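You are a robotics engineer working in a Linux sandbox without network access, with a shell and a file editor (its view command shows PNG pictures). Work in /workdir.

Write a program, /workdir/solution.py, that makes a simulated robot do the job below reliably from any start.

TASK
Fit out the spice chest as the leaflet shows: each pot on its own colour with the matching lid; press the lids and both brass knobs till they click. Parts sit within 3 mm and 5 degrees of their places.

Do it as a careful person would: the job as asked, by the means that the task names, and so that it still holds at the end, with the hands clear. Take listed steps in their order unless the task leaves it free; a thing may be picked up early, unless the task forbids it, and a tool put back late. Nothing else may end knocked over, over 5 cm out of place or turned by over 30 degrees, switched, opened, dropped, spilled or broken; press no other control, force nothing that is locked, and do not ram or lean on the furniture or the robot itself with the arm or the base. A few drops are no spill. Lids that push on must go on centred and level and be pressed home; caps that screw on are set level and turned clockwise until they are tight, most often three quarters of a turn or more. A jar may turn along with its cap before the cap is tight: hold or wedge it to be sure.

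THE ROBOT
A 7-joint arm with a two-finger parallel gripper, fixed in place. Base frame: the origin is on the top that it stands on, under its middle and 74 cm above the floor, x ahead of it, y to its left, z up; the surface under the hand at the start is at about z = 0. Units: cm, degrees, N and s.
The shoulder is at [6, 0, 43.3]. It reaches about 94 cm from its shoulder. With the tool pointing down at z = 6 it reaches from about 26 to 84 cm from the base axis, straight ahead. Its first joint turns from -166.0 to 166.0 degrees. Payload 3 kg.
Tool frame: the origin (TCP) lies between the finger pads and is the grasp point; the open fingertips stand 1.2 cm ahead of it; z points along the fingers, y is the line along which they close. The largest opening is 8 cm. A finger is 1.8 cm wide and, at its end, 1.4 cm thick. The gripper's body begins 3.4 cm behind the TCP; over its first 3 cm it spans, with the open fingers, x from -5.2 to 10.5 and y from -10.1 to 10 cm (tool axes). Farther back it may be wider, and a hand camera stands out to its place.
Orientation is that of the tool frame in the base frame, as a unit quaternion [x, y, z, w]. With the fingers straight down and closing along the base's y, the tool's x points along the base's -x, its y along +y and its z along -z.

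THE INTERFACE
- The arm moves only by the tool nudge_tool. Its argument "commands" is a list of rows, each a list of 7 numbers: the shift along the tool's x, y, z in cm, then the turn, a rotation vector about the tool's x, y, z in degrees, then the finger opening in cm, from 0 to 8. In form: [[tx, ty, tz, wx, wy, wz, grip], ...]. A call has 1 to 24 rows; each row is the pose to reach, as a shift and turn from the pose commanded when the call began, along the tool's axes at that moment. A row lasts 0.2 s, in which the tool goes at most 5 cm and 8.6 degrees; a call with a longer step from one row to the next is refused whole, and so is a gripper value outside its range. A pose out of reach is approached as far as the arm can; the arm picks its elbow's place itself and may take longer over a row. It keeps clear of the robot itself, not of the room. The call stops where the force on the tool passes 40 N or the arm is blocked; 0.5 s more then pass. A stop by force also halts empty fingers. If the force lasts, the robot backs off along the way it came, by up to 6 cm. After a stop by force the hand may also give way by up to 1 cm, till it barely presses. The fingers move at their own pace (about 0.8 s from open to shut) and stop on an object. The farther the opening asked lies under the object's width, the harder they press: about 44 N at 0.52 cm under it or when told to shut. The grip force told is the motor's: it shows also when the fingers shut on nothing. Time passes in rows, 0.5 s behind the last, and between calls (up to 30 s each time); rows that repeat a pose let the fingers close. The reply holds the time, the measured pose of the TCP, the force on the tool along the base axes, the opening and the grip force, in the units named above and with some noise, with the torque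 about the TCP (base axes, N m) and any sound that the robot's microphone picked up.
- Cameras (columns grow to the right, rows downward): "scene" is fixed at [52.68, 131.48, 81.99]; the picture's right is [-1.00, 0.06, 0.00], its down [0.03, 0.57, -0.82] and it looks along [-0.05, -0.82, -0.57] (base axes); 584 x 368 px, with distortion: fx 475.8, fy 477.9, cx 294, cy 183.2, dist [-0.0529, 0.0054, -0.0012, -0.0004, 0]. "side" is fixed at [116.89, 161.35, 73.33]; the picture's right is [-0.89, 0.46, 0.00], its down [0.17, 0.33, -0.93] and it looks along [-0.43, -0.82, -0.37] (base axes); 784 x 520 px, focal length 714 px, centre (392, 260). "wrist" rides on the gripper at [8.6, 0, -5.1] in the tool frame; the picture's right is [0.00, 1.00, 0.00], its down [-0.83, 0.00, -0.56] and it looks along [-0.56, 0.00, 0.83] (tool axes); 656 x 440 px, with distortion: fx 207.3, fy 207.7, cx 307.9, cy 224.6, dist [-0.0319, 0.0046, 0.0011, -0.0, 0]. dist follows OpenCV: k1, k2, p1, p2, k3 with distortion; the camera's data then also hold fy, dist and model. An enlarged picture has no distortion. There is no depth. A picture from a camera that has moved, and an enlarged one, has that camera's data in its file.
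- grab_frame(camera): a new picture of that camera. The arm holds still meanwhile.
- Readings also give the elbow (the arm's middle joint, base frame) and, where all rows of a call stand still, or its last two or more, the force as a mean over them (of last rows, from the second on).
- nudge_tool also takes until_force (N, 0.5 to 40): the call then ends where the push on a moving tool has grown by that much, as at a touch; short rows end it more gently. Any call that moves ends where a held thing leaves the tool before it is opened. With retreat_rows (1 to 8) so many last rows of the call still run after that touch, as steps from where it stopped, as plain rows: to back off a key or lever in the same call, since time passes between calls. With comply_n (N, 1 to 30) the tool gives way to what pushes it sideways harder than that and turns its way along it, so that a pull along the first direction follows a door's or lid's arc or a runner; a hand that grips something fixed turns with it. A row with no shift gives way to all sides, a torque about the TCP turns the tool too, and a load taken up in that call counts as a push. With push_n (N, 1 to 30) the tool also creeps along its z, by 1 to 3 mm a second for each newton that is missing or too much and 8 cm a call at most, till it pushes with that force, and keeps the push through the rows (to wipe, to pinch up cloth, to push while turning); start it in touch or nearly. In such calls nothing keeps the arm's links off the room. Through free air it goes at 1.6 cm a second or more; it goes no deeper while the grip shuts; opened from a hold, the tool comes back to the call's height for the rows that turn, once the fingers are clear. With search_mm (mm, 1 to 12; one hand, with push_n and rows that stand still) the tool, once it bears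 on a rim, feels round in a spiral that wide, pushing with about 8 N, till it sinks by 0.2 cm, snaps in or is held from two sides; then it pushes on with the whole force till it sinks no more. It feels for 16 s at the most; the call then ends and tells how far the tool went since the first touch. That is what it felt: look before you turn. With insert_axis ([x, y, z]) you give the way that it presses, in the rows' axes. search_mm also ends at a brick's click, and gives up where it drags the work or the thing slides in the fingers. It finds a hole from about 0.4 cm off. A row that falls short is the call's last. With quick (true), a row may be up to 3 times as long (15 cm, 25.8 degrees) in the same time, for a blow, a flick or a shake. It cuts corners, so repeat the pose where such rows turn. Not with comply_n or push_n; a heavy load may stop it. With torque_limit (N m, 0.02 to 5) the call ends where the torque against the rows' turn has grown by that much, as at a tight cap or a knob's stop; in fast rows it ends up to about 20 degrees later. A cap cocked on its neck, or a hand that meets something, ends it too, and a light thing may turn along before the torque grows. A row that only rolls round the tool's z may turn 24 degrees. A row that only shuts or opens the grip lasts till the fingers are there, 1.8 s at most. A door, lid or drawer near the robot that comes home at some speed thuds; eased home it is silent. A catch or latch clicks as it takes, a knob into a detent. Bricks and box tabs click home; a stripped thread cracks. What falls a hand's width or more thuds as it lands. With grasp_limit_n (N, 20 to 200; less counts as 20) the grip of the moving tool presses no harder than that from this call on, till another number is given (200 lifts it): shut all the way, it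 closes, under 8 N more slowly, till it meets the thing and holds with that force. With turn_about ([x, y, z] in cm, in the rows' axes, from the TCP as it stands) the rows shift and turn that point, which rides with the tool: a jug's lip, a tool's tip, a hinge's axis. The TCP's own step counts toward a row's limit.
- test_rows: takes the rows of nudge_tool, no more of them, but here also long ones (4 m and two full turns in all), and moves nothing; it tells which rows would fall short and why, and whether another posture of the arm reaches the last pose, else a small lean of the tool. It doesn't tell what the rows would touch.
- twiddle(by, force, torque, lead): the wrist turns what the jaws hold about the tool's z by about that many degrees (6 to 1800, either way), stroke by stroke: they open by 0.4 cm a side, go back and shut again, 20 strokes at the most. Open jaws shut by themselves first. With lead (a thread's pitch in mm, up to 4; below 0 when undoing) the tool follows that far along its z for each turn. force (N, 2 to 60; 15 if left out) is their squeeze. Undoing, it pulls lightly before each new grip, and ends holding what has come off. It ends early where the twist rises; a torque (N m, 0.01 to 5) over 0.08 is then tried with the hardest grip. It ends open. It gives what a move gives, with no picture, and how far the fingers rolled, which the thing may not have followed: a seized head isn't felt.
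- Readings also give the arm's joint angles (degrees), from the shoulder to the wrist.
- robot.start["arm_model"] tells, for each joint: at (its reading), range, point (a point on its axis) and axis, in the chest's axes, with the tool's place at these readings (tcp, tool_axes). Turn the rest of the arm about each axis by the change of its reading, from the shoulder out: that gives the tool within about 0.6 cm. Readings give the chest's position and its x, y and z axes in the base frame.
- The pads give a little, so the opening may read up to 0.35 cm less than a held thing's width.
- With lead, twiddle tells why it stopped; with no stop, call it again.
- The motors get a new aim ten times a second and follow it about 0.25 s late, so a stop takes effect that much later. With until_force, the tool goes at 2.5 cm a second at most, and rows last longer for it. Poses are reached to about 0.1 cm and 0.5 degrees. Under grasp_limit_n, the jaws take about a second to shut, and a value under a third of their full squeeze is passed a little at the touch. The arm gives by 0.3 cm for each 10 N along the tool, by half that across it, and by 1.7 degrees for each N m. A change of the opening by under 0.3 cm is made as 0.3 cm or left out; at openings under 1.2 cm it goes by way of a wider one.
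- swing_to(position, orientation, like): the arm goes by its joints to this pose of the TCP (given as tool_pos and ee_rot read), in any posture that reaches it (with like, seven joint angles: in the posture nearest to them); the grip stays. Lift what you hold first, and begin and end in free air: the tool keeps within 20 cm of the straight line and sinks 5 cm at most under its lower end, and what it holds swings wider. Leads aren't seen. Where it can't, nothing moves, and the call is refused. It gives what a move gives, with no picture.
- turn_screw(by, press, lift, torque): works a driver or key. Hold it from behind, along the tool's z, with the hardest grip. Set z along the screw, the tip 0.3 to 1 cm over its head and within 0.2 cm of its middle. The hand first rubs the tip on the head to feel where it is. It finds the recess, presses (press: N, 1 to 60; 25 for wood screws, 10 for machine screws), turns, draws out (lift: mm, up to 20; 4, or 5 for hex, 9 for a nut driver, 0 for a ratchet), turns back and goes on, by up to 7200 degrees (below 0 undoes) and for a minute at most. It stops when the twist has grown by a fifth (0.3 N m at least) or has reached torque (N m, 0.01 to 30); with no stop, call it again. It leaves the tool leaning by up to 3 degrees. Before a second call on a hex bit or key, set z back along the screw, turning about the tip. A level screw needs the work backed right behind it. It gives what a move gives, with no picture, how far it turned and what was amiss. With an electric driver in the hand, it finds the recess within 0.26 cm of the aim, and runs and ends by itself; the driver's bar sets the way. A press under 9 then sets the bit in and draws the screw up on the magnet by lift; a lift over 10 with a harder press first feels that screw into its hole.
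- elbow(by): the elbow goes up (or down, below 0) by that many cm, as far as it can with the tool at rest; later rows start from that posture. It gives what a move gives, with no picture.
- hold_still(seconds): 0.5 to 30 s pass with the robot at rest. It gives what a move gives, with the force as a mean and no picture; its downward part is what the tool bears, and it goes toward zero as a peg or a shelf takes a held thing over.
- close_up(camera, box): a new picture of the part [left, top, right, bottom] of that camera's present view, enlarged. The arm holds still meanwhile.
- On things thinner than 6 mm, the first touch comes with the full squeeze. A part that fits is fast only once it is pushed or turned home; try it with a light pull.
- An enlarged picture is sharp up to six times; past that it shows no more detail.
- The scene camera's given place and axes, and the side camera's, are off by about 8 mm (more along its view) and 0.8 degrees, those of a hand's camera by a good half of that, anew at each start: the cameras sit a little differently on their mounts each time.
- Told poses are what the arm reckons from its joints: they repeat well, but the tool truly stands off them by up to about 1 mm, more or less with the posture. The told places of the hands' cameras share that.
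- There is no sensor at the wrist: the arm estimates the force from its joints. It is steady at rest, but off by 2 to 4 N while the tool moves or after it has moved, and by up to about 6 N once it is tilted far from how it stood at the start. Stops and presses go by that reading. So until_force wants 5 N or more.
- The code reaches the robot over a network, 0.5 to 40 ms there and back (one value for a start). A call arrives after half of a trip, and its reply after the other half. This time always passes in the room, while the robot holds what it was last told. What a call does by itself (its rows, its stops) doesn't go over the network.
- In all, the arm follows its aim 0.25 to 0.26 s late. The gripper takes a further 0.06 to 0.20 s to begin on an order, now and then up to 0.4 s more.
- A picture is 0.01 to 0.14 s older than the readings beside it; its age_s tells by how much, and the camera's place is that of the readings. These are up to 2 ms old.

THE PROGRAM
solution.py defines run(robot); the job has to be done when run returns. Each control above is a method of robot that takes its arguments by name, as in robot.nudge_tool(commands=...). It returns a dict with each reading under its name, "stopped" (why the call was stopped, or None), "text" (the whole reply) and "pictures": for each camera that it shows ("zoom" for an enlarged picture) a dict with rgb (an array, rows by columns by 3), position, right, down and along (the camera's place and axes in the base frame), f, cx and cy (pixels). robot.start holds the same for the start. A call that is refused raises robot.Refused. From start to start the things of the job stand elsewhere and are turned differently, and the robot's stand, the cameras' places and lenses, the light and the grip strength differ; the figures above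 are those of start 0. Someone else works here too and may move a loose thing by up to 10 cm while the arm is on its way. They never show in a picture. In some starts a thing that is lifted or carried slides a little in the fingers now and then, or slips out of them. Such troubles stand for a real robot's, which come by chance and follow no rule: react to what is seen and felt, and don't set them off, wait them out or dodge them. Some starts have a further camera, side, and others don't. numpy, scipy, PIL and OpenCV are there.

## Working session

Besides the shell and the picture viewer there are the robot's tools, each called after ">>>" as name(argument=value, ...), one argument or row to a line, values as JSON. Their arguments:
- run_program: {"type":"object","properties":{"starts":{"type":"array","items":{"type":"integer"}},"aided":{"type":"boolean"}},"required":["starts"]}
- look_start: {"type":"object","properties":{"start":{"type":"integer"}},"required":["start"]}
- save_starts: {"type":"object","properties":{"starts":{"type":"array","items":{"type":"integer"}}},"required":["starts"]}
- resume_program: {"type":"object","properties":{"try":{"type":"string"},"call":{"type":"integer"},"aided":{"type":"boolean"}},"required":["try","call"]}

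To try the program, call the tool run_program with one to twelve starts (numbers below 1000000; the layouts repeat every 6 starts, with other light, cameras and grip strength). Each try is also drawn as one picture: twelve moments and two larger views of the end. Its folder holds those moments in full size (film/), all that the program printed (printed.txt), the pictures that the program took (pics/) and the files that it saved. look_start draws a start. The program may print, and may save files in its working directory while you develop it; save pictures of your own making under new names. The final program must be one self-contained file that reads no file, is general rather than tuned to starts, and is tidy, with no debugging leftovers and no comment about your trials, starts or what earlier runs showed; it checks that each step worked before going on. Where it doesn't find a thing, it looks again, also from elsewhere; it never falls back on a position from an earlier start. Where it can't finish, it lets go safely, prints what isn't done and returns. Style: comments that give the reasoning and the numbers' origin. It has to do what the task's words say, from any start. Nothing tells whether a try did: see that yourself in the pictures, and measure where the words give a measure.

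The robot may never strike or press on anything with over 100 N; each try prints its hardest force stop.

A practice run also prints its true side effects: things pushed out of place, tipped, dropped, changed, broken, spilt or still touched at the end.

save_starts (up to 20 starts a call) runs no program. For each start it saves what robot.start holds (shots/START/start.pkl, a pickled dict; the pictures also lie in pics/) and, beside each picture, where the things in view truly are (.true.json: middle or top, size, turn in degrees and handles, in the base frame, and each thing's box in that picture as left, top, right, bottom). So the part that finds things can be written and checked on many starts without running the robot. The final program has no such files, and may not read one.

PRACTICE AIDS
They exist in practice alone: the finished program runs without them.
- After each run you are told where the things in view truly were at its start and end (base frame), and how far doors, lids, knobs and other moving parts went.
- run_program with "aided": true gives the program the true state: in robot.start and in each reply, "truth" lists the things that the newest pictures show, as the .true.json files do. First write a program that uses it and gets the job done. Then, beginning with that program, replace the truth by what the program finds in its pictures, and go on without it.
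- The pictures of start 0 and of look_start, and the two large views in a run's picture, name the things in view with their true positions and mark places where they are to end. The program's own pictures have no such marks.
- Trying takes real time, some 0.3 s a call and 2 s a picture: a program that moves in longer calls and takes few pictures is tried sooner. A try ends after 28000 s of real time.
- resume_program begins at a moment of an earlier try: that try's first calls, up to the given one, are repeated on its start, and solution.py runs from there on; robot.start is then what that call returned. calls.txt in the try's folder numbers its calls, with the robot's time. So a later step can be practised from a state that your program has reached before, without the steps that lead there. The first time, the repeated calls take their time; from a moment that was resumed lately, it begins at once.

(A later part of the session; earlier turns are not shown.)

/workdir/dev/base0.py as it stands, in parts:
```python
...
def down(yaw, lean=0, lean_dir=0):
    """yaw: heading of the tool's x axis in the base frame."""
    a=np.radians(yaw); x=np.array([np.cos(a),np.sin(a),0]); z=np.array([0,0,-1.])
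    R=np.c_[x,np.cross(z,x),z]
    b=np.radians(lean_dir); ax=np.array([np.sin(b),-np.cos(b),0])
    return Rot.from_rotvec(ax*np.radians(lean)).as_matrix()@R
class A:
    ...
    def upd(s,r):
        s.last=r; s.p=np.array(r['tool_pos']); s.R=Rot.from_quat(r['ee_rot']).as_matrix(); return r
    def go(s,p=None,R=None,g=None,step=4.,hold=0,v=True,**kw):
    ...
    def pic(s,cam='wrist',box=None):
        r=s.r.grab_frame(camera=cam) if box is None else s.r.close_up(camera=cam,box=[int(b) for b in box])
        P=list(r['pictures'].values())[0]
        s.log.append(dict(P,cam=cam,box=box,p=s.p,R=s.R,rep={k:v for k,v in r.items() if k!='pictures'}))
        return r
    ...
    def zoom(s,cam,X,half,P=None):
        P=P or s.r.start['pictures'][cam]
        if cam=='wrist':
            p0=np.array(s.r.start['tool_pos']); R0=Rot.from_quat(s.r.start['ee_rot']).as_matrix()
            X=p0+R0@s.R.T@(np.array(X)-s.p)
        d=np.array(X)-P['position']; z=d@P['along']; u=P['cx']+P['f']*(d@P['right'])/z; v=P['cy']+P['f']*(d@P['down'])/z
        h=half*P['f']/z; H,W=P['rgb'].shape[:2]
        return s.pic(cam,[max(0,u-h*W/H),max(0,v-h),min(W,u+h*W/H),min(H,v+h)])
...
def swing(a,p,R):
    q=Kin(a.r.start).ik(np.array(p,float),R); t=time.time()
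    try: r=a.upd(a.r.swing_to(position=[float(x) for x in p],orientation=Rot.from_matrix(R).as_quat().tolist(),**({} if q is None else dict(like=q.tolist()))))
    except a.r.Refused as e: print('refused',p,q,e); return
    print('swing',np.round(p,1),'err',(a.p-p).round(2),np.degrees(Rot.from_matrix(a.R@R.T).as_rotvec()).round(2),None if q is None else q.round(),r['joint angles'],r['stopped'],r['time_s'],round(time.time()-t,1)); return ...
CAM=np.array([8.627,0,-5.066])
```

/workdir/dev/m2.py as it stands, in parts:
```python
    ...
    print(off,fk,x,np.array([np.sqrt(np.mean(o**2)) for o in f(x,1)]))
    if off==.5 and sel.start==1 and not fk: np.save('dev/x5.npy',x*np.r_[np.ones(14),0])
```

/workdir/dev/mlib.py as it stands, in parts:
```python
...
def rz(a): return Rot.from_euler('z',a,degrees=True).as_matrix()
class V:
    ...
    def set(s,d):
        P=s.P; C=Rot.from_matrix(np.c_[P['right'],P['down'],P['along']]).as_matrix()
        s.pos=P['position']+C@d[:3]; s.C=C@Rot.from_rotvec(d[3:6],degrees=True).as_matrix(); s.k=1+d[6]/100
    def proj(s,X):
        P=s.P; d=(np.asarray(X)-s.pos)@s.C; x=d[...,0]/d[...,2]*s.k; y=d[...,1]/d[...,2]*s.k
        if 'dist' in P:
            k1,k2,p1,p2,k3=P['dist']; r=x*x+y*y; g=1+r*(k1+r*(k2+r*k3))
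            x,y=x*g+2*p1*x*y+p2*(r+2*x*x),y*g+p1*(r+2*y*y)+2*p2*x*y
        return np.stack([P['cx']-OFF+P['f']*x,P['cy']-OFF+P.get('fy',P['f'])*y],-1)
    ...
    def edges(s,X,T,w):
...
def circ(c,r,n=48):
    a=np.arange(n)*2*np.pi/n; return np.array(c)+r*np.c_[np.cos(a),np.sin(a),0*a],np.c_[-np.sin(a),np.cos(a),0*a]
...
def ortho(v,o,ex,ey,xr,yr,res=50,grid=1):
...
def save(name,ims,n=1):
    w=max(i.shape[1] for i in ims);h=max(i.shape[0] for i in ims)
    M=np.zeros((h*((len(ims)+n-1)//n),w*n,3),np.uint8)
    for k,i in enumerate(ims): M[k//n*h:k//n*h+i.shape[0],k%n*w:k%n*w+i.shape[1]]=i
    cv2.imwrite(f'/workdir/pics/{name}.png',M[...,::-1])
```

```bash
cd /workdir; grep -v '^\.$' runs/004_start5/printed.txt | cut -c1-200; grep swing runs/004_start6/printed.txt | cut -c1-200
cat > dev/m4.py <<'E'
from mlib import *
ims=[]
for s in [6,1,14,9,4,5]:
    L=pickle.load(open(f'runs/004_start{s}/log.pkl','rb'))
    print(s,np.mean([P['position']-P['p']-P['R']@[8.627,0,-5.066] for P in L],0),np.std([P['position']-P['p']-P['R']@[8.627,0,-5.066] for P in L],0))
    T={}
    for P in L:
        for t in P['rep']['truth']:
            if 'yellow pot lid' in t['name'] or not any(k in t['name'] for k in['pot','divider','chest']) or 'rack' in t['name']: T[str(t.get('centre'))]=[v for k,v in t.items() if k!='box']
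    for t in T.values(): print('   ',t)
    ims.append(L[0]['rgb']); 
save('a',ims,3)
E
python3 dev/m4.py
```

```text
[ 50.19615049 -16.5230244    0.        ] -20.498590568643287
go [47.53 -9.66 38.  ] err [-0.02 -0.01  0.09] [ 0.   -0.11  0.  ] F [-2.7, -0.3, 2.3] op 8.01 0.1 q [0.8, -17.8, -13.7, 145.3, -5.4, 52.0, -9.2] None t 0.8 0.4 []
swing [ 48.2 -15.8  36. ] err [-0.03  0.02 -0.06] [ 0.11 -0.   -0.11] [-21.  -0.  -0. 127.   0.  73.  -0.] [-18.7, -0.1, -1.8, 127.1, 0.1, 73.1, 0.1] None 2.1 0.6
swing [ 67.  -11.3  28. ] err [-0.01  0.05  0.03] [ 0.14 -0.16  0.02] [-11.  45.  -0.  71.   0.  98.   0.] [-10.7, 44.9, 0.3, 71.6, 0.0, 97.4, 0.0] None 5.5 1.0
swing [ 35.  -15.7  24. ] err [-0.02 -0.01  0.03] [-0.01 -0.15 -0.03] [-28.  -9.   0. 161.   0.  41.  -0.] [-23.8, -9.5, -5.1, 160.7, -1.2, 40.6, 0.8] None 9.8 1.4
swing [ 26.4 -29.7  30. ] err [-0.01 -0.   -0.02] [ 0.15 -0.03  0.08] [-55. -12.   0. 151.   0.  56.  -0.] [-56.8, -12.0, 1.3, 151.1, 0.4, 55.9, -0.4] None 12.4 0.7
swing [39.  -0.3 24. ] err [0.04 0.06 0.01] [-0.16  0.17  0.05] [ -0.  -9.   0. 161.   0.  41.  -0.] [-1.7, -9.1, 1.4, 160.4, 0.1, 40.9, 0.1] None 15.7 1.0
swing [ 51.  -16.8  14. ] err [ 0.01  0.01 -0.08] [0.13 0.09 0.33] [-20.  23.   0. 140.   0.  17.  -0.] [-19.6, 23.5, -0.7, 139.6, 1.2, 17.1, -1.2] None 18.4 0.9
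[0, 0, 0, 0, 0, 0] [ 0.04  0.01 -0.08] [ 0.11 -0.02  0.56] [-0.9, 3.8, 1.8]
[0.03, 0, 0, 0, 0, 0] [ 0.03  0.01 -0.08] [-0.   -0.    0.56] [-0.8, 3.7, 1.7]
[0.03, 0, 0, 0, 0, 0] [ 0.03  0.01 -0.08] [-0.   -0.    0.56] [-0.9, 3.8, 1.9]
[0.03, 0, 0, 0, 0, 0] [ 0.09 -0.03 -0.09] [-0.   -0.    0.56] [-0.7, 3.5, 1.3]
[0.03, 0, 0, 0, 0, 0] [ 0.1  -0.02 -0.08] [-0.   -0.    0.56] [-0.7, 3.5, 1.2]
[-0.03, 0, 0, 0, 0, 0] [ 0.1  -0.02 -0.08] [-0.   -0.    0.56] [-0.8, 3.6, 1.2]
[-0.03, 0, 0, 0, 0, 0] [ 0.1  -0.02 -0.08] [-0.   -0.    0.56] [-0.8, 3.5, 1.0]
[-0.03, 0, 0, 0, 0, 0] [ 0.1  -0.02 -0.08] [-0.   -0.    0.56] [-0.8, 3.5, 1.2]
[-0.03, 0, 0, 0, 0, 0] [ 0.01  0.04 -0.09] [ 0.11 -0.02  0.56] [-0.8, 2.8, 2.2]
[0, 0.03, 0, 0, 0, 0] [ 0.02  0.03 -0.09] [-0.   -0.    0.56] [-1.0, 2.9, 2.3]
[0, 0.03, 0, 0, 0, 0] [ 0.02  0.03 -0.09] [-0.   -0.    0.56] [-0.9, 2.8, 2.2]
[0, 0.03, 0, 0, 0, 0] [ 0.02  0.03 -0.09] [-0.   -0.    0.56] [-0.8, 2.8, 2.3]
[0, -0.03, 0, 0, 0, 0] [ 0.02  0.03 -0.09] [-0.   -0.    0.56] [-0.9, 2.8, 2.2]
[0, -0.03, 0, 0, 0, 0] [ 0.02  0.03 -0.09] [-0.   -0.    0.56] [-1.0, 2.8, 2.2]
[0, -0.03, 0, 0, 0, 0] [ 0.02  0.03 -0.09] [-0.   -0.    0.56] [-1.0, 2.8, 2.3]
[0, 0, 0, 0, 0, 0.1] [ 0.02  0.03 -0.09] [-0.   -0.    0.56] [-0.9, 2.8, 2.3]
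[0, 0, 0, 0, 0, 0.1] [ 0.02  0.03 -0.09] [-0.   -0.    0.56] [-1.0, 2.9, 2.2]
[0, 0, 0, 0, 0, 0.1] [ 0.02  0.03 -0.09] [-0.   -0.    0.56] [-0.9, 2.8, 2.2]
[0, 0, 0, 0, 0, 0.1] [ 0.02  0.03 -0.09] [-0.   -0.    0.56] [-0.9, 2.9, 2.3]
[0, 0, 0, 0, 0, -0.1] [ 0.02  0.03 -0.09] [-0.   -0.    0.56] [-0.9, 2.9, 2.2]
[0, 0, 0, 0, 0, -0.1] [ 0.02  0.03 -0.09] [-0.   -0.    0.56] [-0.8, 2.8, 2.2]
[0, 0, 0, 0, 0, -0.1] [ 0.02  0.03 -0.09] [-0.   -0.    0.56] [-0.9, 2.9, 2.2]
[0, 0, 0, 0, 0, -0.1] [ 0.02  0.03 -0.09] [-0.   -0.    0.56] [-0.9, 2.9, 2.2]
[0, 0, 0, 0, 0, -0.1] [ 0.02  0.03 -0.09] [-0.   -0.    0.56] [-0.9, 2.8, 2.3]
[0, 0, 0.5, 0, 0, 0] [-0.01  0.04  0.36] [-0.   -0.    0.56] [-0.6, 1.9, 2.2]
[0, 0, 0.5, 0, 0, 0] [ 0.07 -0.02  0.93] [-0.   -0.    0.56] [-0.5, 3.3, 1.7]
[0, 0, 0.5, 0, 0, 0] [ 0.01 -0.02  1.4 ] [-0.   -0.    0.56] [-0.9, 1.7, 2.2]
[0, 0, -0.5, 0, 0, 0] [ 0.04 -0.02  0.94] [-0.   -0.    0.56] [-1.2, 0.9, 0.3]
[0, 0, -0.5, 0, 0, 0] [ 0.07 -0.03  0.45] [-0.   -0.    0.56] [-0.4, 0.1, -0.7]

swing [46.6 19.4 36. ] err [-0.06  0.04 -0.03] [-0.18 -0.09 -0.02] [ 26.  -0.   0. 127.   0.  73.   0.] [21.3, -0.3, 4.3, 127.2, -0.1, 73.0, 0.2] None 3.3 0.9
swing [56.5 36.  28. ] err [ 0.02 -0.   -0.02] [ 0.15 -0.01  0.01] [36. 45.  0. 71.  0. 98.  0.] [34.3, 45.1, 1.7, 71.3, -0.9, 97.5, 0.5] None 6.8 1.2
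swing [37.5  9.9 24. ] err [-0.06 -0.05 -0.01] [ 0.01 -0.15 -0.03] [ 18.  -9.   0. 161.   0.  41.   0.] [17.7, -9.5, -0.3, 160.9, 0.0, 40.3, 0.0] None 11.2 1.4
swing [41.5 -5.9 30. ] err [ 0.01 -0.05  0.02] [0.17 0.09 0.22] [ -9. -12.   0. 151.  -0.  56.  -0.] [-9.0, -11.9, -0.6, 151.0, -0.1, 56.0, -0.1] None 13.7 0.7
swing [29.1 23.5 24. ] err [-0.03  0.03  0.  ] [ 0.08 -0.01  0.15] [ 46.  -9.   0. 161.   0.  41.   0.] [43.6, -9.3, 2.1, 160.7, 0.7, 40.5, -0.6] None 17.0 1.1
swing [49.3 20.7 14. ] err [-0.01  0.02  0.  ] [-0.1   0.45  0.15] [ 26.  23.   0. 140.   0.  17.   0.] [25.5, 23.4, 0.1, 139.5, 0.2, 17.5, -0.4] None 19.7 0.8
6 [-0.254 -0.046 -0.12 ] [0.03  0.134 0.059]
1 [-0.042 -0.049 -0.008] [0.047 0.059 0.013]
14 [ 0.14  -0.03  -0.297] [0.058 0.041 0.019]
9 [-0.058  0.063 -0.005] [0.018 0.046 0.039]
4 [ 0.06  -0.028 -0.029] [0.06  0.022 0.025]
5 [ 0.014 -0.074 -0.004] [0.031 0.022 0.016]
```

View /workdir/pics/a.png

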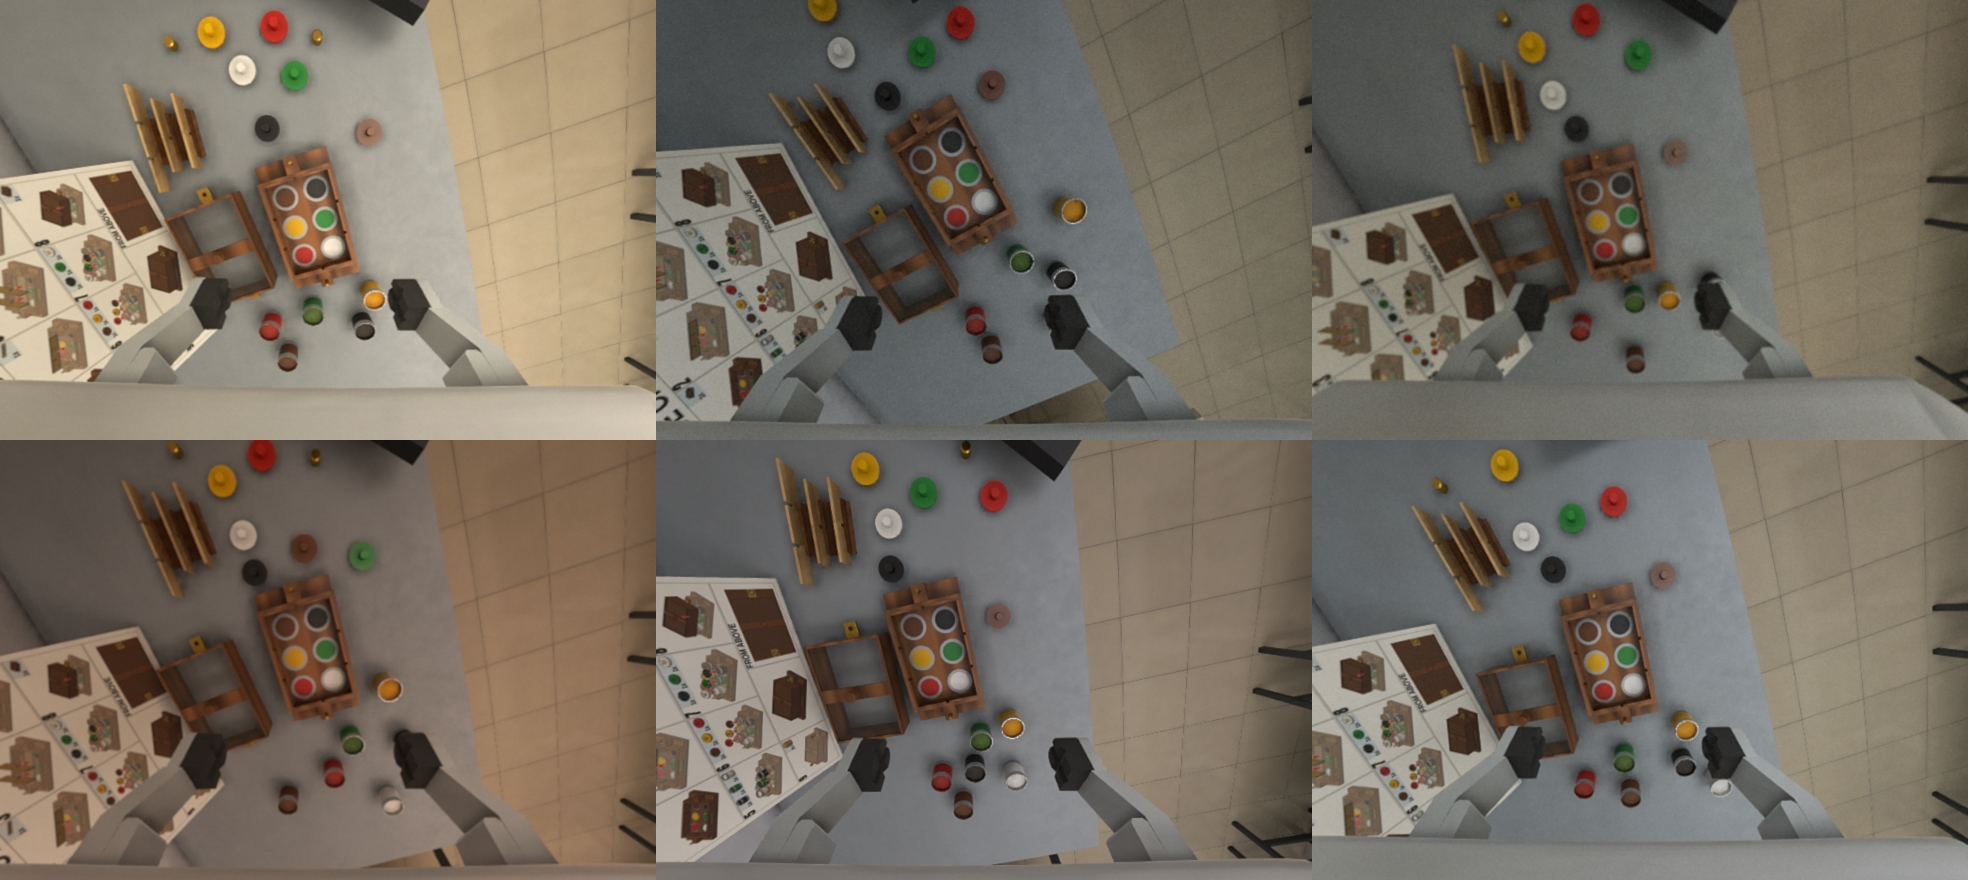

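```bash
cd /workdir; cat > dev/m4.py <<'E'
from mlib import *
ims=[]
for s,i in [(6,2),(1,2),(14,2),(9,2),(4,2),(5,2)]:
    L=pickle.load(open(f'runs/004_start{s}/log.pkl','rb'))
    st=pickle.load(open(f'shots/{s%6}/start.pkl','rb'))
    ims.append(ortho(V(st['pictures']['scene']),[0,0,1],np.array([1,0,0]),np.array([0,1,0]),(-5,40),(-40,25),7,5))
for s in range(6):
    st=pickle.load(open(f'shots/{s%6}/start.pkl','rb'))
    ims.append(ortho(V(st['pictures']['scene']),[0,0,10],np.array([1,0,0]),np.array([0,1,0]),(-20,25),(-35,30),7,5))
save('a',ims,6)
E
python3 dev/m4.py
```

```text
(no output)
```

View /workdir/pics/a.png

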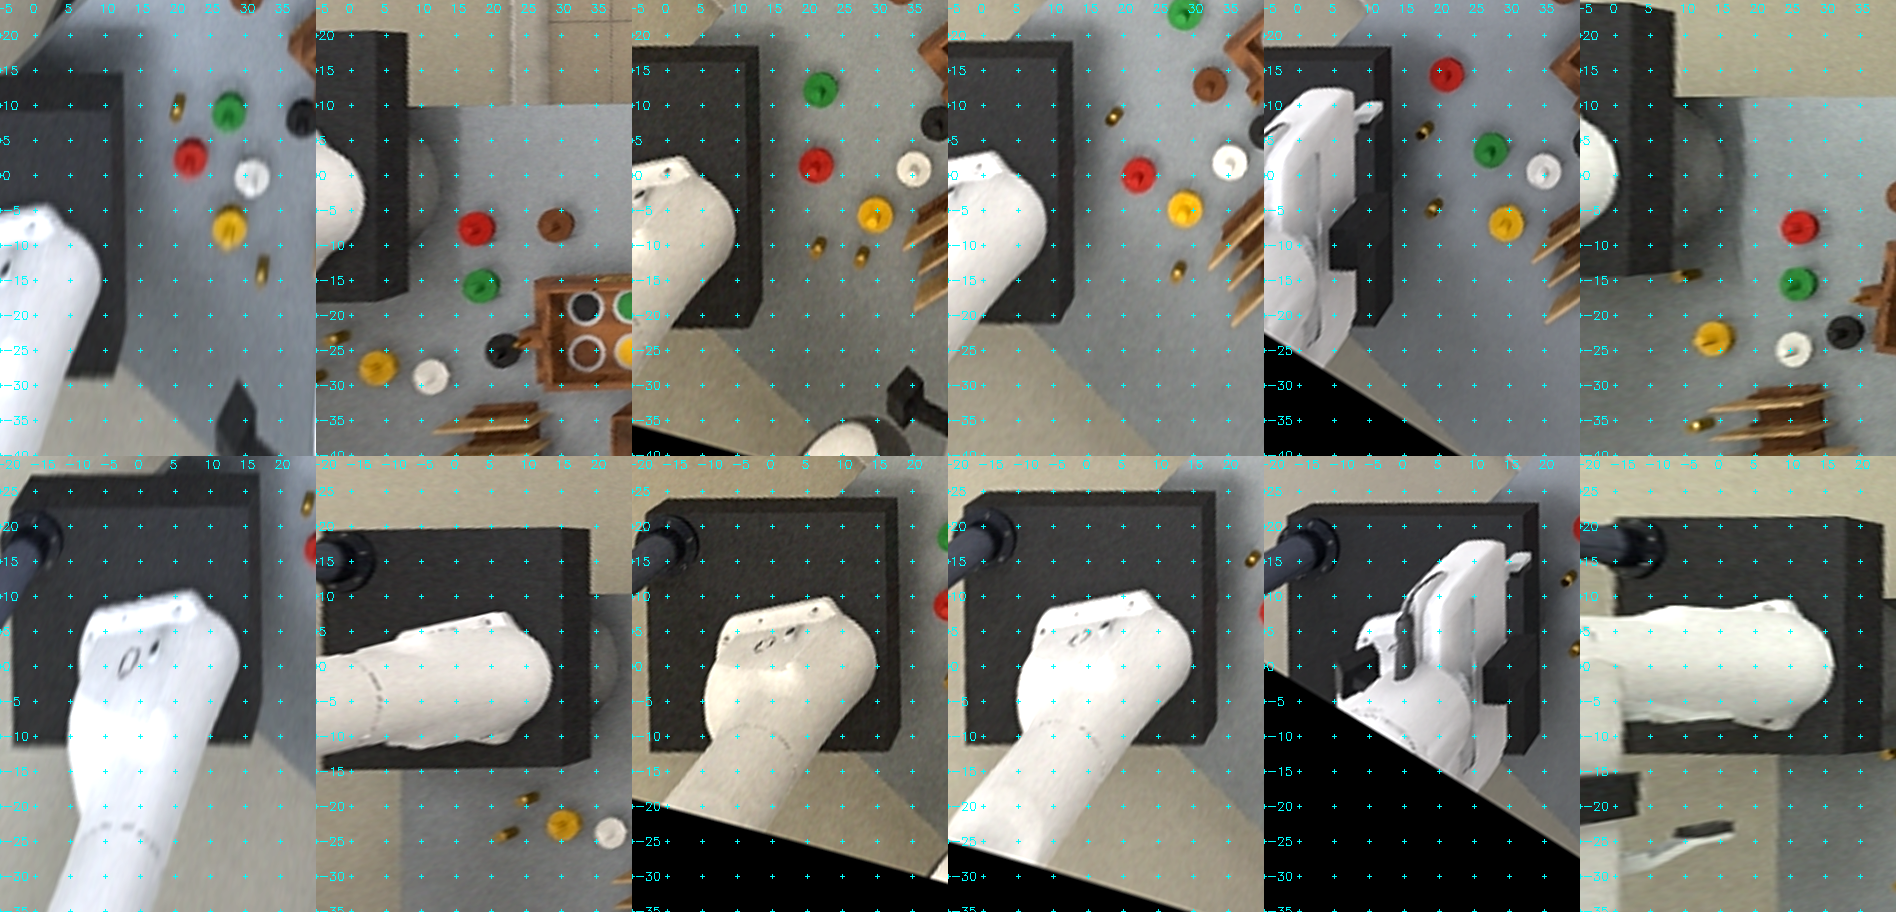

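```bash
cd /workdir; cat >> dev/base0.py <<'E'
import builtins
def print(*a):
    with open('log.txt','a') as f: builtins.print(*a,file=f)
E
cat > dev/e3.py <<'E'
def run(robot):
    a=A(robot); B=np.array([50.2,-18.6,2.])
    for yaw,lean,d in [(172,20,22),(82,0,16),(262,0,16),(330,0,22),(172,34,34)]:
        R=down(yaw,lean,yaw); al=Rot.from_euler('y',-max(lean,22),degrees=True).apply([0,0,1])
        swing(a,B-R@(CAM+al*d),R); robot.hold_still(seconds=.5); a.zoom('wrist',B,10)
    # near things
    for p,yaw,X in [([34,-16,18],300,[16,-13,6]),([20,-30,18],260,[14,-13,5]),([36,6,18],90,[16,10,6]),([30,-28,14],290,[11,-14,1]),([22,-28,14],30,[11,-35,1]),([34,-16,12],300,[23,-8,1])]:
        swing(a,p,down(yaw)); robot.hold_still(seconds=.5); a.pic(); 
        try: a.zoom('wrist',X,8 if X[2]>2 else 4)
        except Exception as e: print(e)
    # hand from the side
    S=robot.start['pictures']['side']; d=S['position']-[50,-10,25]; h=np.degrees(np.arctan2(d[1],d[0])); el=np.degrees(np.arcsin(d[2]/np.linalg.norm(d)))
    for yaw in (h+90,h+180):
        swing(a,[50,-10,25],down(yaw,el,h)); robot.hold_still(seconds=.5); a.zoom('side',a.p+[0,0,8],12); a.zoom('side',a.p+[0,0,2],7)
    a.go(g=0,hold=5); a.zoom('side',a.p+[0,0,2],7); a.pic(); a.go(g=3,hold=5); a.zoom('wrist',a.p,3)
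    for X in ([38.4,-3.2,1],[69.5,-8.9,2],[66,-40,2],[62,-20,3]): a.zoom('side',X,6)
    a.save()
    out=[]
    swing(a,[50,-18,14],down(172))
    for ax,st,n in [(0,.02,14),(1,.02,14),(2,.02,14),(5,.15,10)]:
        for sg in (1,-1):
            for i in range(n):
                row=[0]*6; row[ax]=st*sg
                r=a.upd(robot.nudge_tool(commands=[row+[3]])); out.append((row,a.p,a.R,r['force'],r['joint angles']))
    for i in range(10):
        for z in (-.4,.4):
            row=[.02*(z<0),0,z,0,0,.1*(z<0)]
            r=a.upd(robot.nudge_tool(commands=[row+[3]])); out.append((row,a.p,a.R,r['force'],r['joint angles']))
    pickle.dump(out,open('fine.pkl','wb'))
E
cat dev/base0.py dev/e3.py > solution.py
```

```text
(no output)
```

>>> run_program(
  starts=[5],
  aided=true,
)

```text
start 5: the program ran to its end; ended at 165 s after 181 calls; force stops 0; side effects: none; picture: runs/005_start5/film.png
truly, at the start (base frame, cm): teak chest base middle [50.2, -18.6, 3.0], turned 172.0 degrees; long divider middle [21.8, -40.3, 2.1], turned -176.0 degrees; short divider middle [21.2, -32.4, 2.1], turned -176.0 degrees; short divider middle [21.5, -36.3, 2.1], turned -176.0 degrees; brown spice pot middle [82.3, -26.1, 2.5], turned 176.0 degrees; red spice pot middle [76.1, -35.4, 2.5], turned -160.0 degrees; yellow spice pot middle [69.5, -8.9, 2.5], turned -171.0 degrees; green spice pot middle [72.5, -24.1, 2.5], turned 179.0 degrees; black spice pot middle [78.5, -11.7, 2.5], turned -160.0 degrees; chest cover middle [54.4, -38.8, 3.9], turned 171.0 degrees; white spice pot middle [86.9, -5.5, 2.5], turned -176.0 degrees; red pot lid middle [23.1, -7.7, 1.1], turned -169.0 degrees; brown pot lid middle [38.4, -3.2, 1.1], turned -143.0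 degrees; white pot lid middle [22.6, -25.3, 1.1], turned -164.0 degrees; green pot lid middle [22.9, -15.9, 1.1], turned 164.0 degrees; black pot lid middle [29.8, -22.9, 1.1], turned 180.0 degrees
truly, at the end (base frame, cm): teak chest base middle [50.2, -18.6, 3.0], turned 172.0 degrees; long divider middle [21.8, -40.3, 2.1], turned -176.0 degrees; short divider middle [21.2, -32.4, 2.1], turned -176.0 degrees; short divider middle [21.5, -36.3, 2.1], turned -176.0 degrees; brown spice pot middle [82.3, -26.1, 2.5], turned 176.0 degrees; red spice pot middle [76.1, -35.4, 2.5], turned -160.0 degrees; yellow spice pot middle [69.5, -8.9, 2.5], turned -171.0 degrees; green spice pot middle [72.5, -24.1, 2.5], turned 179.0 degrees; black spice pot middle [78.5, -11.7, 2.5], turned -160.0 degrees; chest cover middle [54.4, -38.8, 3.9], turned 171.0 degrees; white spice pot middle [86.9, -5.5, 2.5], turned -176.0 degrees; red pot lid middle [23.1, -7.7, 1.1], turned -169.0 degrees; brown pot lid middle [38.4, -3.2, 1.1], turned -143.0 degrees; white pot lid middle [22.6, -25.3, 1.1], turned -164.0 degrees; green pot lid middle [22.9, -15.9, 1.1], turned 164.0 degrees; black pot lid middle [29.8, -22.9, 1.1], turned 180.0 degrees
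```

```bash
cd /workdir; cut -c1-170 runs/005_start5/log.txt | grep -v ^swing; cat > dev/m5.py <<'E'
from mlib import *
o=pickle.load(open('runs/005_start5/fine.pkl','rb'))
R0=o[0][2];p0=o[0][1]
c=np.cumsum([x[0] for x in o],0); m=np.array([np.r_[R0.T@(x[1]-p0),np.degrees(Rot.from_matrix(R0.T@x[2]).as_rotvec())] for x in o])
ims=[]
for k,sc in [(0,300),(1,300),(2,200),(5,50)]:
    im=np.full((220,1300,3),255,np.uint8)
    for g in np.arange(-5,6)*(.1 if k<3 else .5): cv2.line(im,(0,int(120-g*sc)),(1300,int(120-g*sc)),(220,220,220))
    for d,col in((c,(0,0,255)),(m,(255,0,0))):
        P=np.c_[np.arange(len(c))*10+10,120-d[:,k]*sc].astype(np.int32); cv2.polylines(im,[P],False,col)
        for p in P: cv2.circle(im,tuple(map(int,p)),2,col,-1)
    ims.append(im)
save('a',ims)
E
python3 dev/m5.py
```

```text
go [50.01 -9.97 25.03] err [-0.01 -0.01 -0.02] [0. 0. 0.] F [-1.5, 0.5, 0.5] op 0.0 26.3 q [-7.6, 0.9, -3.7, 152.7, 27.9, 16.7, -60.5] None t 70.2 0.9 []
go [50.   -9.98 25.01] err [0. 0. 0.] [0. 0. 0.] F [-1.5, 0.4, 0.4] op 3.0 0.1 q [-7.6, 0.9, -3.7, 152.7, 27.9, 16.7, -60.5] None t 72.3 0.8 []
```

View /workdir/pics/a.png

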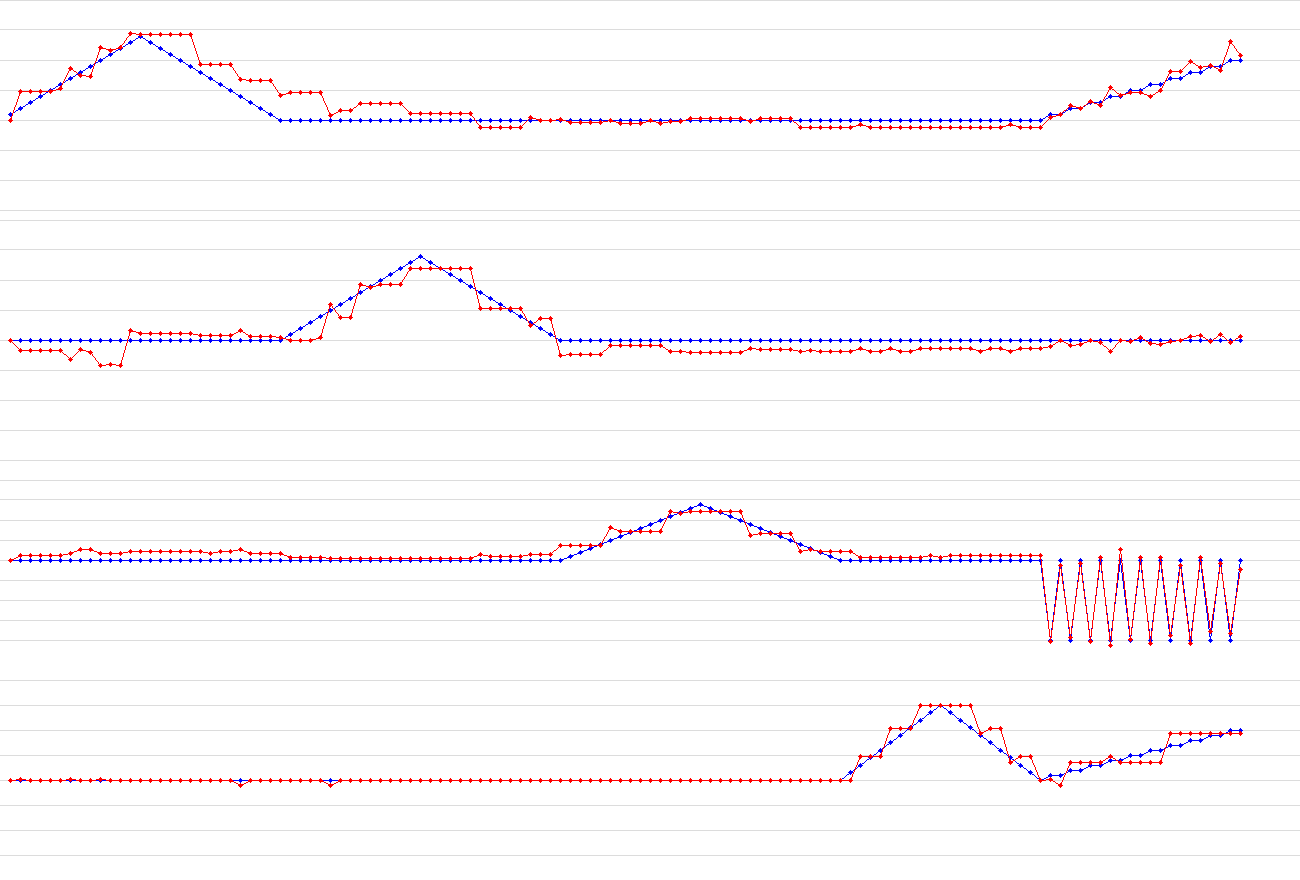

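```bash
cd /workdir; cat > dev/m6.py <<'E'
from mlib import *
L=pickle.load(open('runs/005_start5/log.pkl','rb'))
x=np.load('dev/x5.npy'); x[4:6]=6.5; vs=[V(P) for P in L]
def model(x):
    XX=[circ([i*x[4],j*x[4]/2,0],r) for i in(-1,0,1) for j in(-1,1) for r in x[6:8]]
    R=rz(x[3]); return np.vstack([a for a,b in XX])@R.T+x[:3],np.vstack([b for a,b in XX])@R.T
for w in (4,3,2):
    X,T=model(x)
    for v in vs[:5]: v.set(x[8:])
    E=[v.edges(X,T,w) for v in vs[:5]]
    def f(y,sep=False):
        X,T=model(y); out=[]
        for v,(e,n,ok) in zip(vs,E): v.set(y[8:]); out.append(((v.proj(X)-e)*n).sum(1)[ok])
        return out if sep else np.r_[np.concatenate(out),y[5]-6.5,y[14]*1000]
    x=least_squares(f,x,loss='soft_l1').x
for v in vs:
    if v.P['cam']=='wrist': v.set(x[8:])
R=rz(x[3]); o=np.r_[x[:2],0]; ez=np.array([0,0,1.]); ex=np.array([1.,0,0]); ey=np.array([0,1.,0])
if __name__=='__main__':
    print(x,np.array([np.sqrt(np.mean(o**2)) for o in f(x,1)]))
    print([(i,P['cam'],P['box'] is not None) for i,P in enumerate(L)][15:])
    ims=[]
    for i,ax in [(17,0),(19,1)]:
        P=L[i]; ims.append(ortho(vs[i],P['p'],P['R'][:,ax],-P['R'][:,2],(-12,12),(-3,19),30))
    save('a',ims,2)
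    save('b',[vs[i].rgb for i in (6,8,12,14,23,24)],3)
E
python3 dev/m6.py
```

```text
[ 50.263 -18.587   2.102 172.79    6.504   6.5     2.603   1.99   -0.241   0.217  -0.293   0.383   0.17   -0.338  -0.   ] [0.344 0.368 0.201 0.267 0.198]
[(15, 'wrist', False), (16, 'wrist', True), (17, 'side', True), (18, 'side', True), (19, 'side', True), (20, 'side', True), (21, 'side', True), (22, 'wrist', False), (23, 'wrist', True), (24, 'side', True), (25, 'side', True), (26, 'side', True), (27, 'side', True)]
```

View /workdir/pics/a.png

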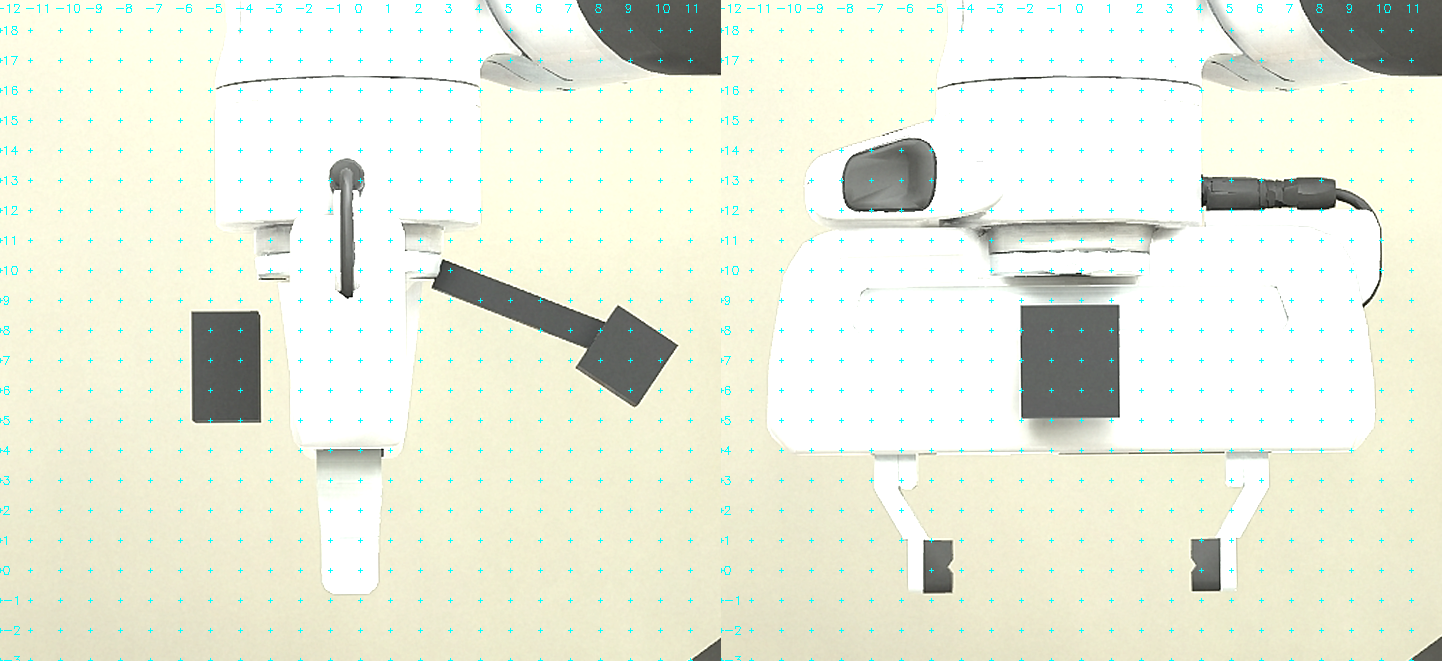

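View /workdir/pics/b.png

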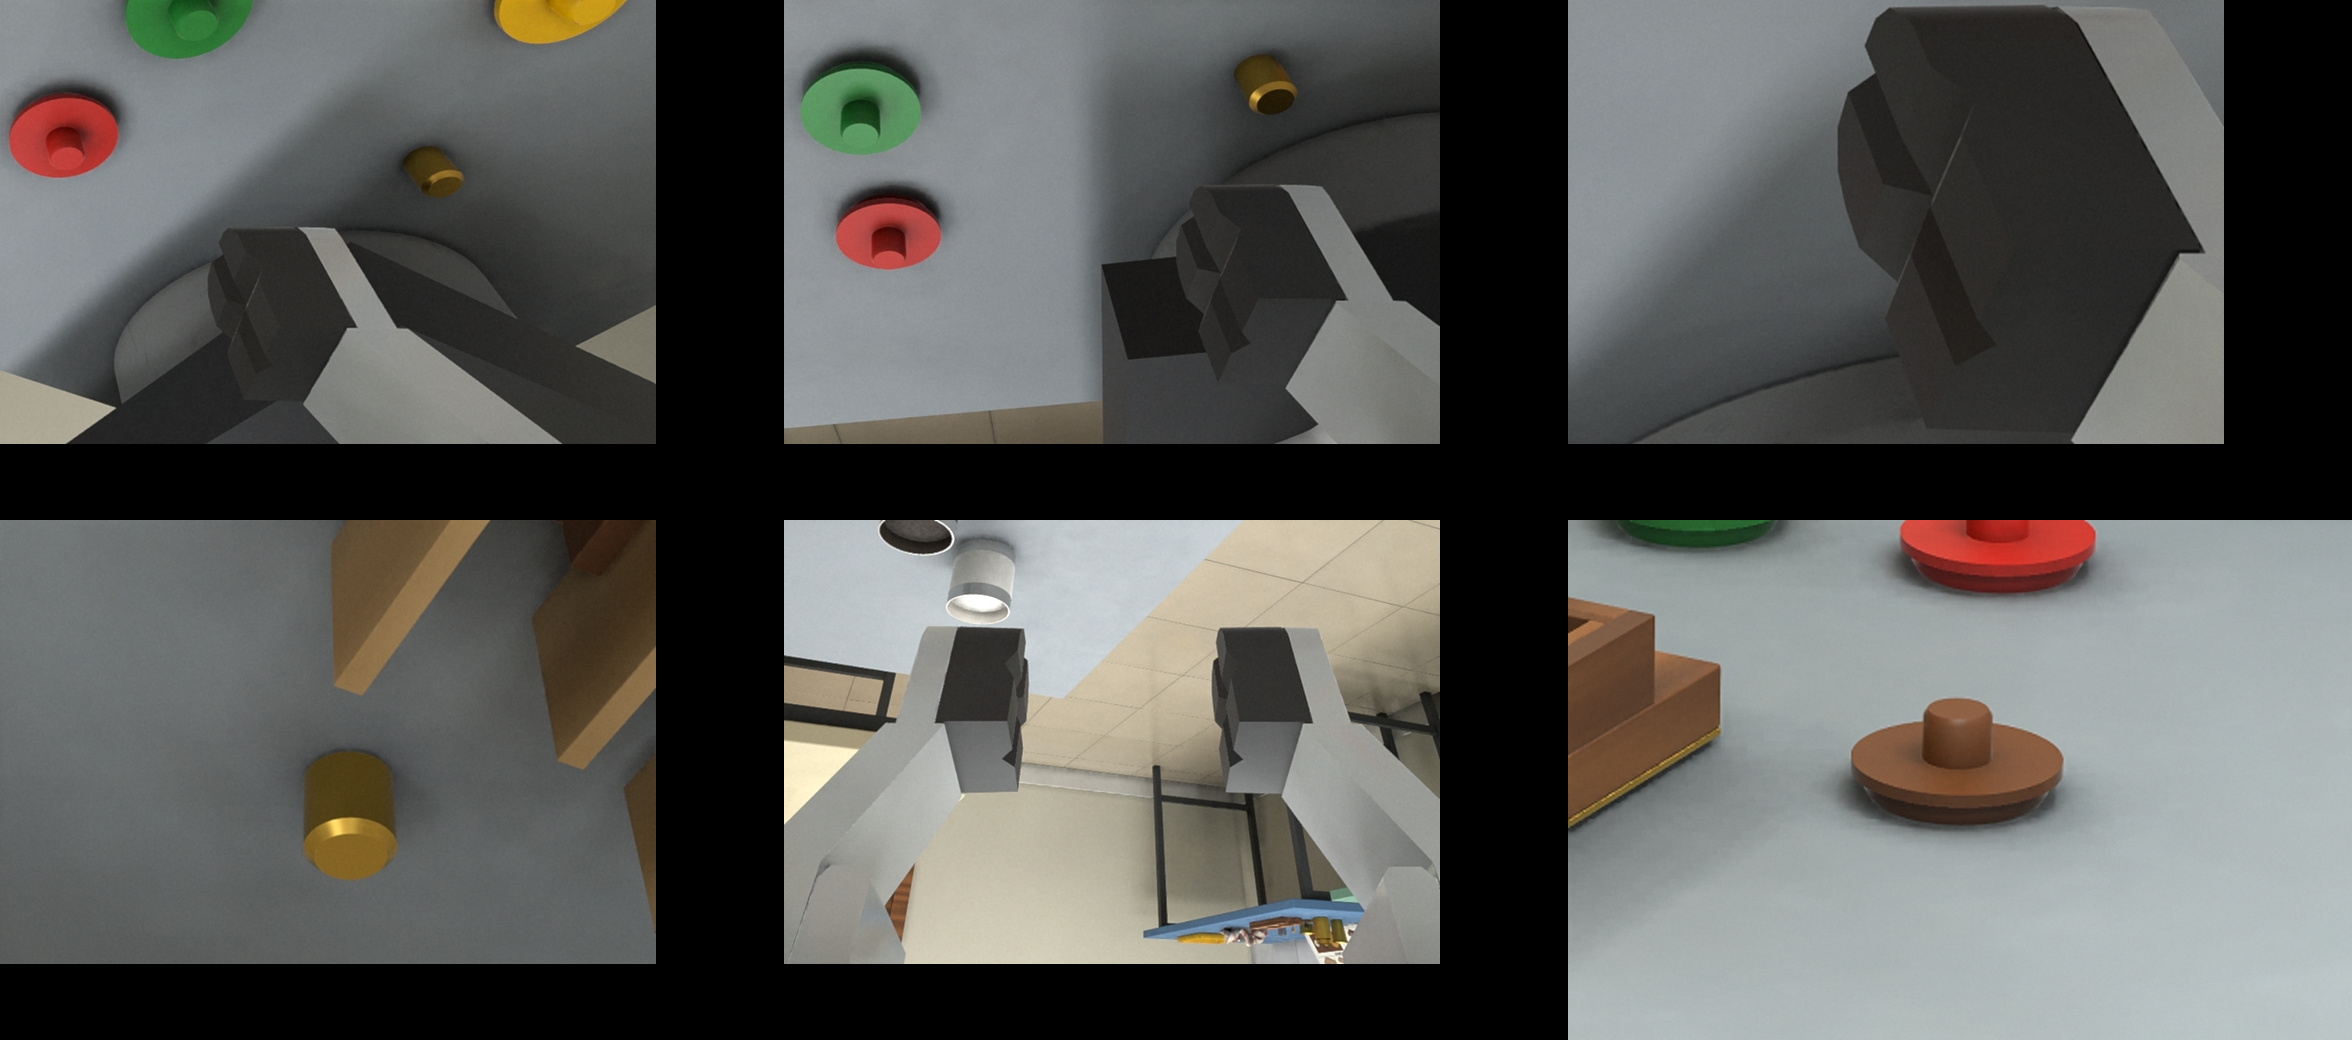

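```bash
cd /workdir; cat > dev/m7.py <<'E'
from m6 import *
ims=[ortho(vs[i],[0,0,z],ex,ey,(2,24),(-20,0),20,2) for i,z in [(5,10),(7,10),(7,6),(7,0)]]
ims+=[ortho(vs[9],[0,0,10],ex,ey,(2,24),(5,25),20,2)]
L2=pickle.load(open('runs/004_start5/log.pkl','rb')); w=[V(P) for P in L2]
for v in w: v.set(x[8:])
ims+=[ortho(w[i],[0,0,0],ex,ey,(26,81),(-80,-30),8,5) for i in(0,1,3)]
save('a',ims,4)
L3=[P for P in pickle.load(open('runs/003_start5/log.pkl','rb')) if P['cam']=='wrist' and P['box'] is not None]; u=[V(P) for P in L3]; x3=np.load('dev/x5.npy')
for v in u: v.set(x3[8:])
Rc=rz(171.2); oc=np.array([54.4,-38.8,0])
ims=[ortho(u[i],oc+[0,0,z],Rc[:,0],Rc[:,1],(-15,15),(-8.5,8.5),22) for i,z in[(8,5.7),(9,5.7),(10,5.7)]]
ims+=[ortho(u[0],oc+[0,0,.3],Rc[:,0],Rc[:,1],(9,15),(-2,2),90,.5)]
ims+=[ortho(vs[1],o+[0,0,4.2],R[:,0],R[:,1],(8.5,15),(-2,2),90,.5),ortho(vs[2],o+[0,0,4.2],R[:,0],R[:,1],(0,6.5),(-8,-4),90,.5)]
save('b',ims,3)
E
python3 dev/m7.py
```

```text
(no output)
```

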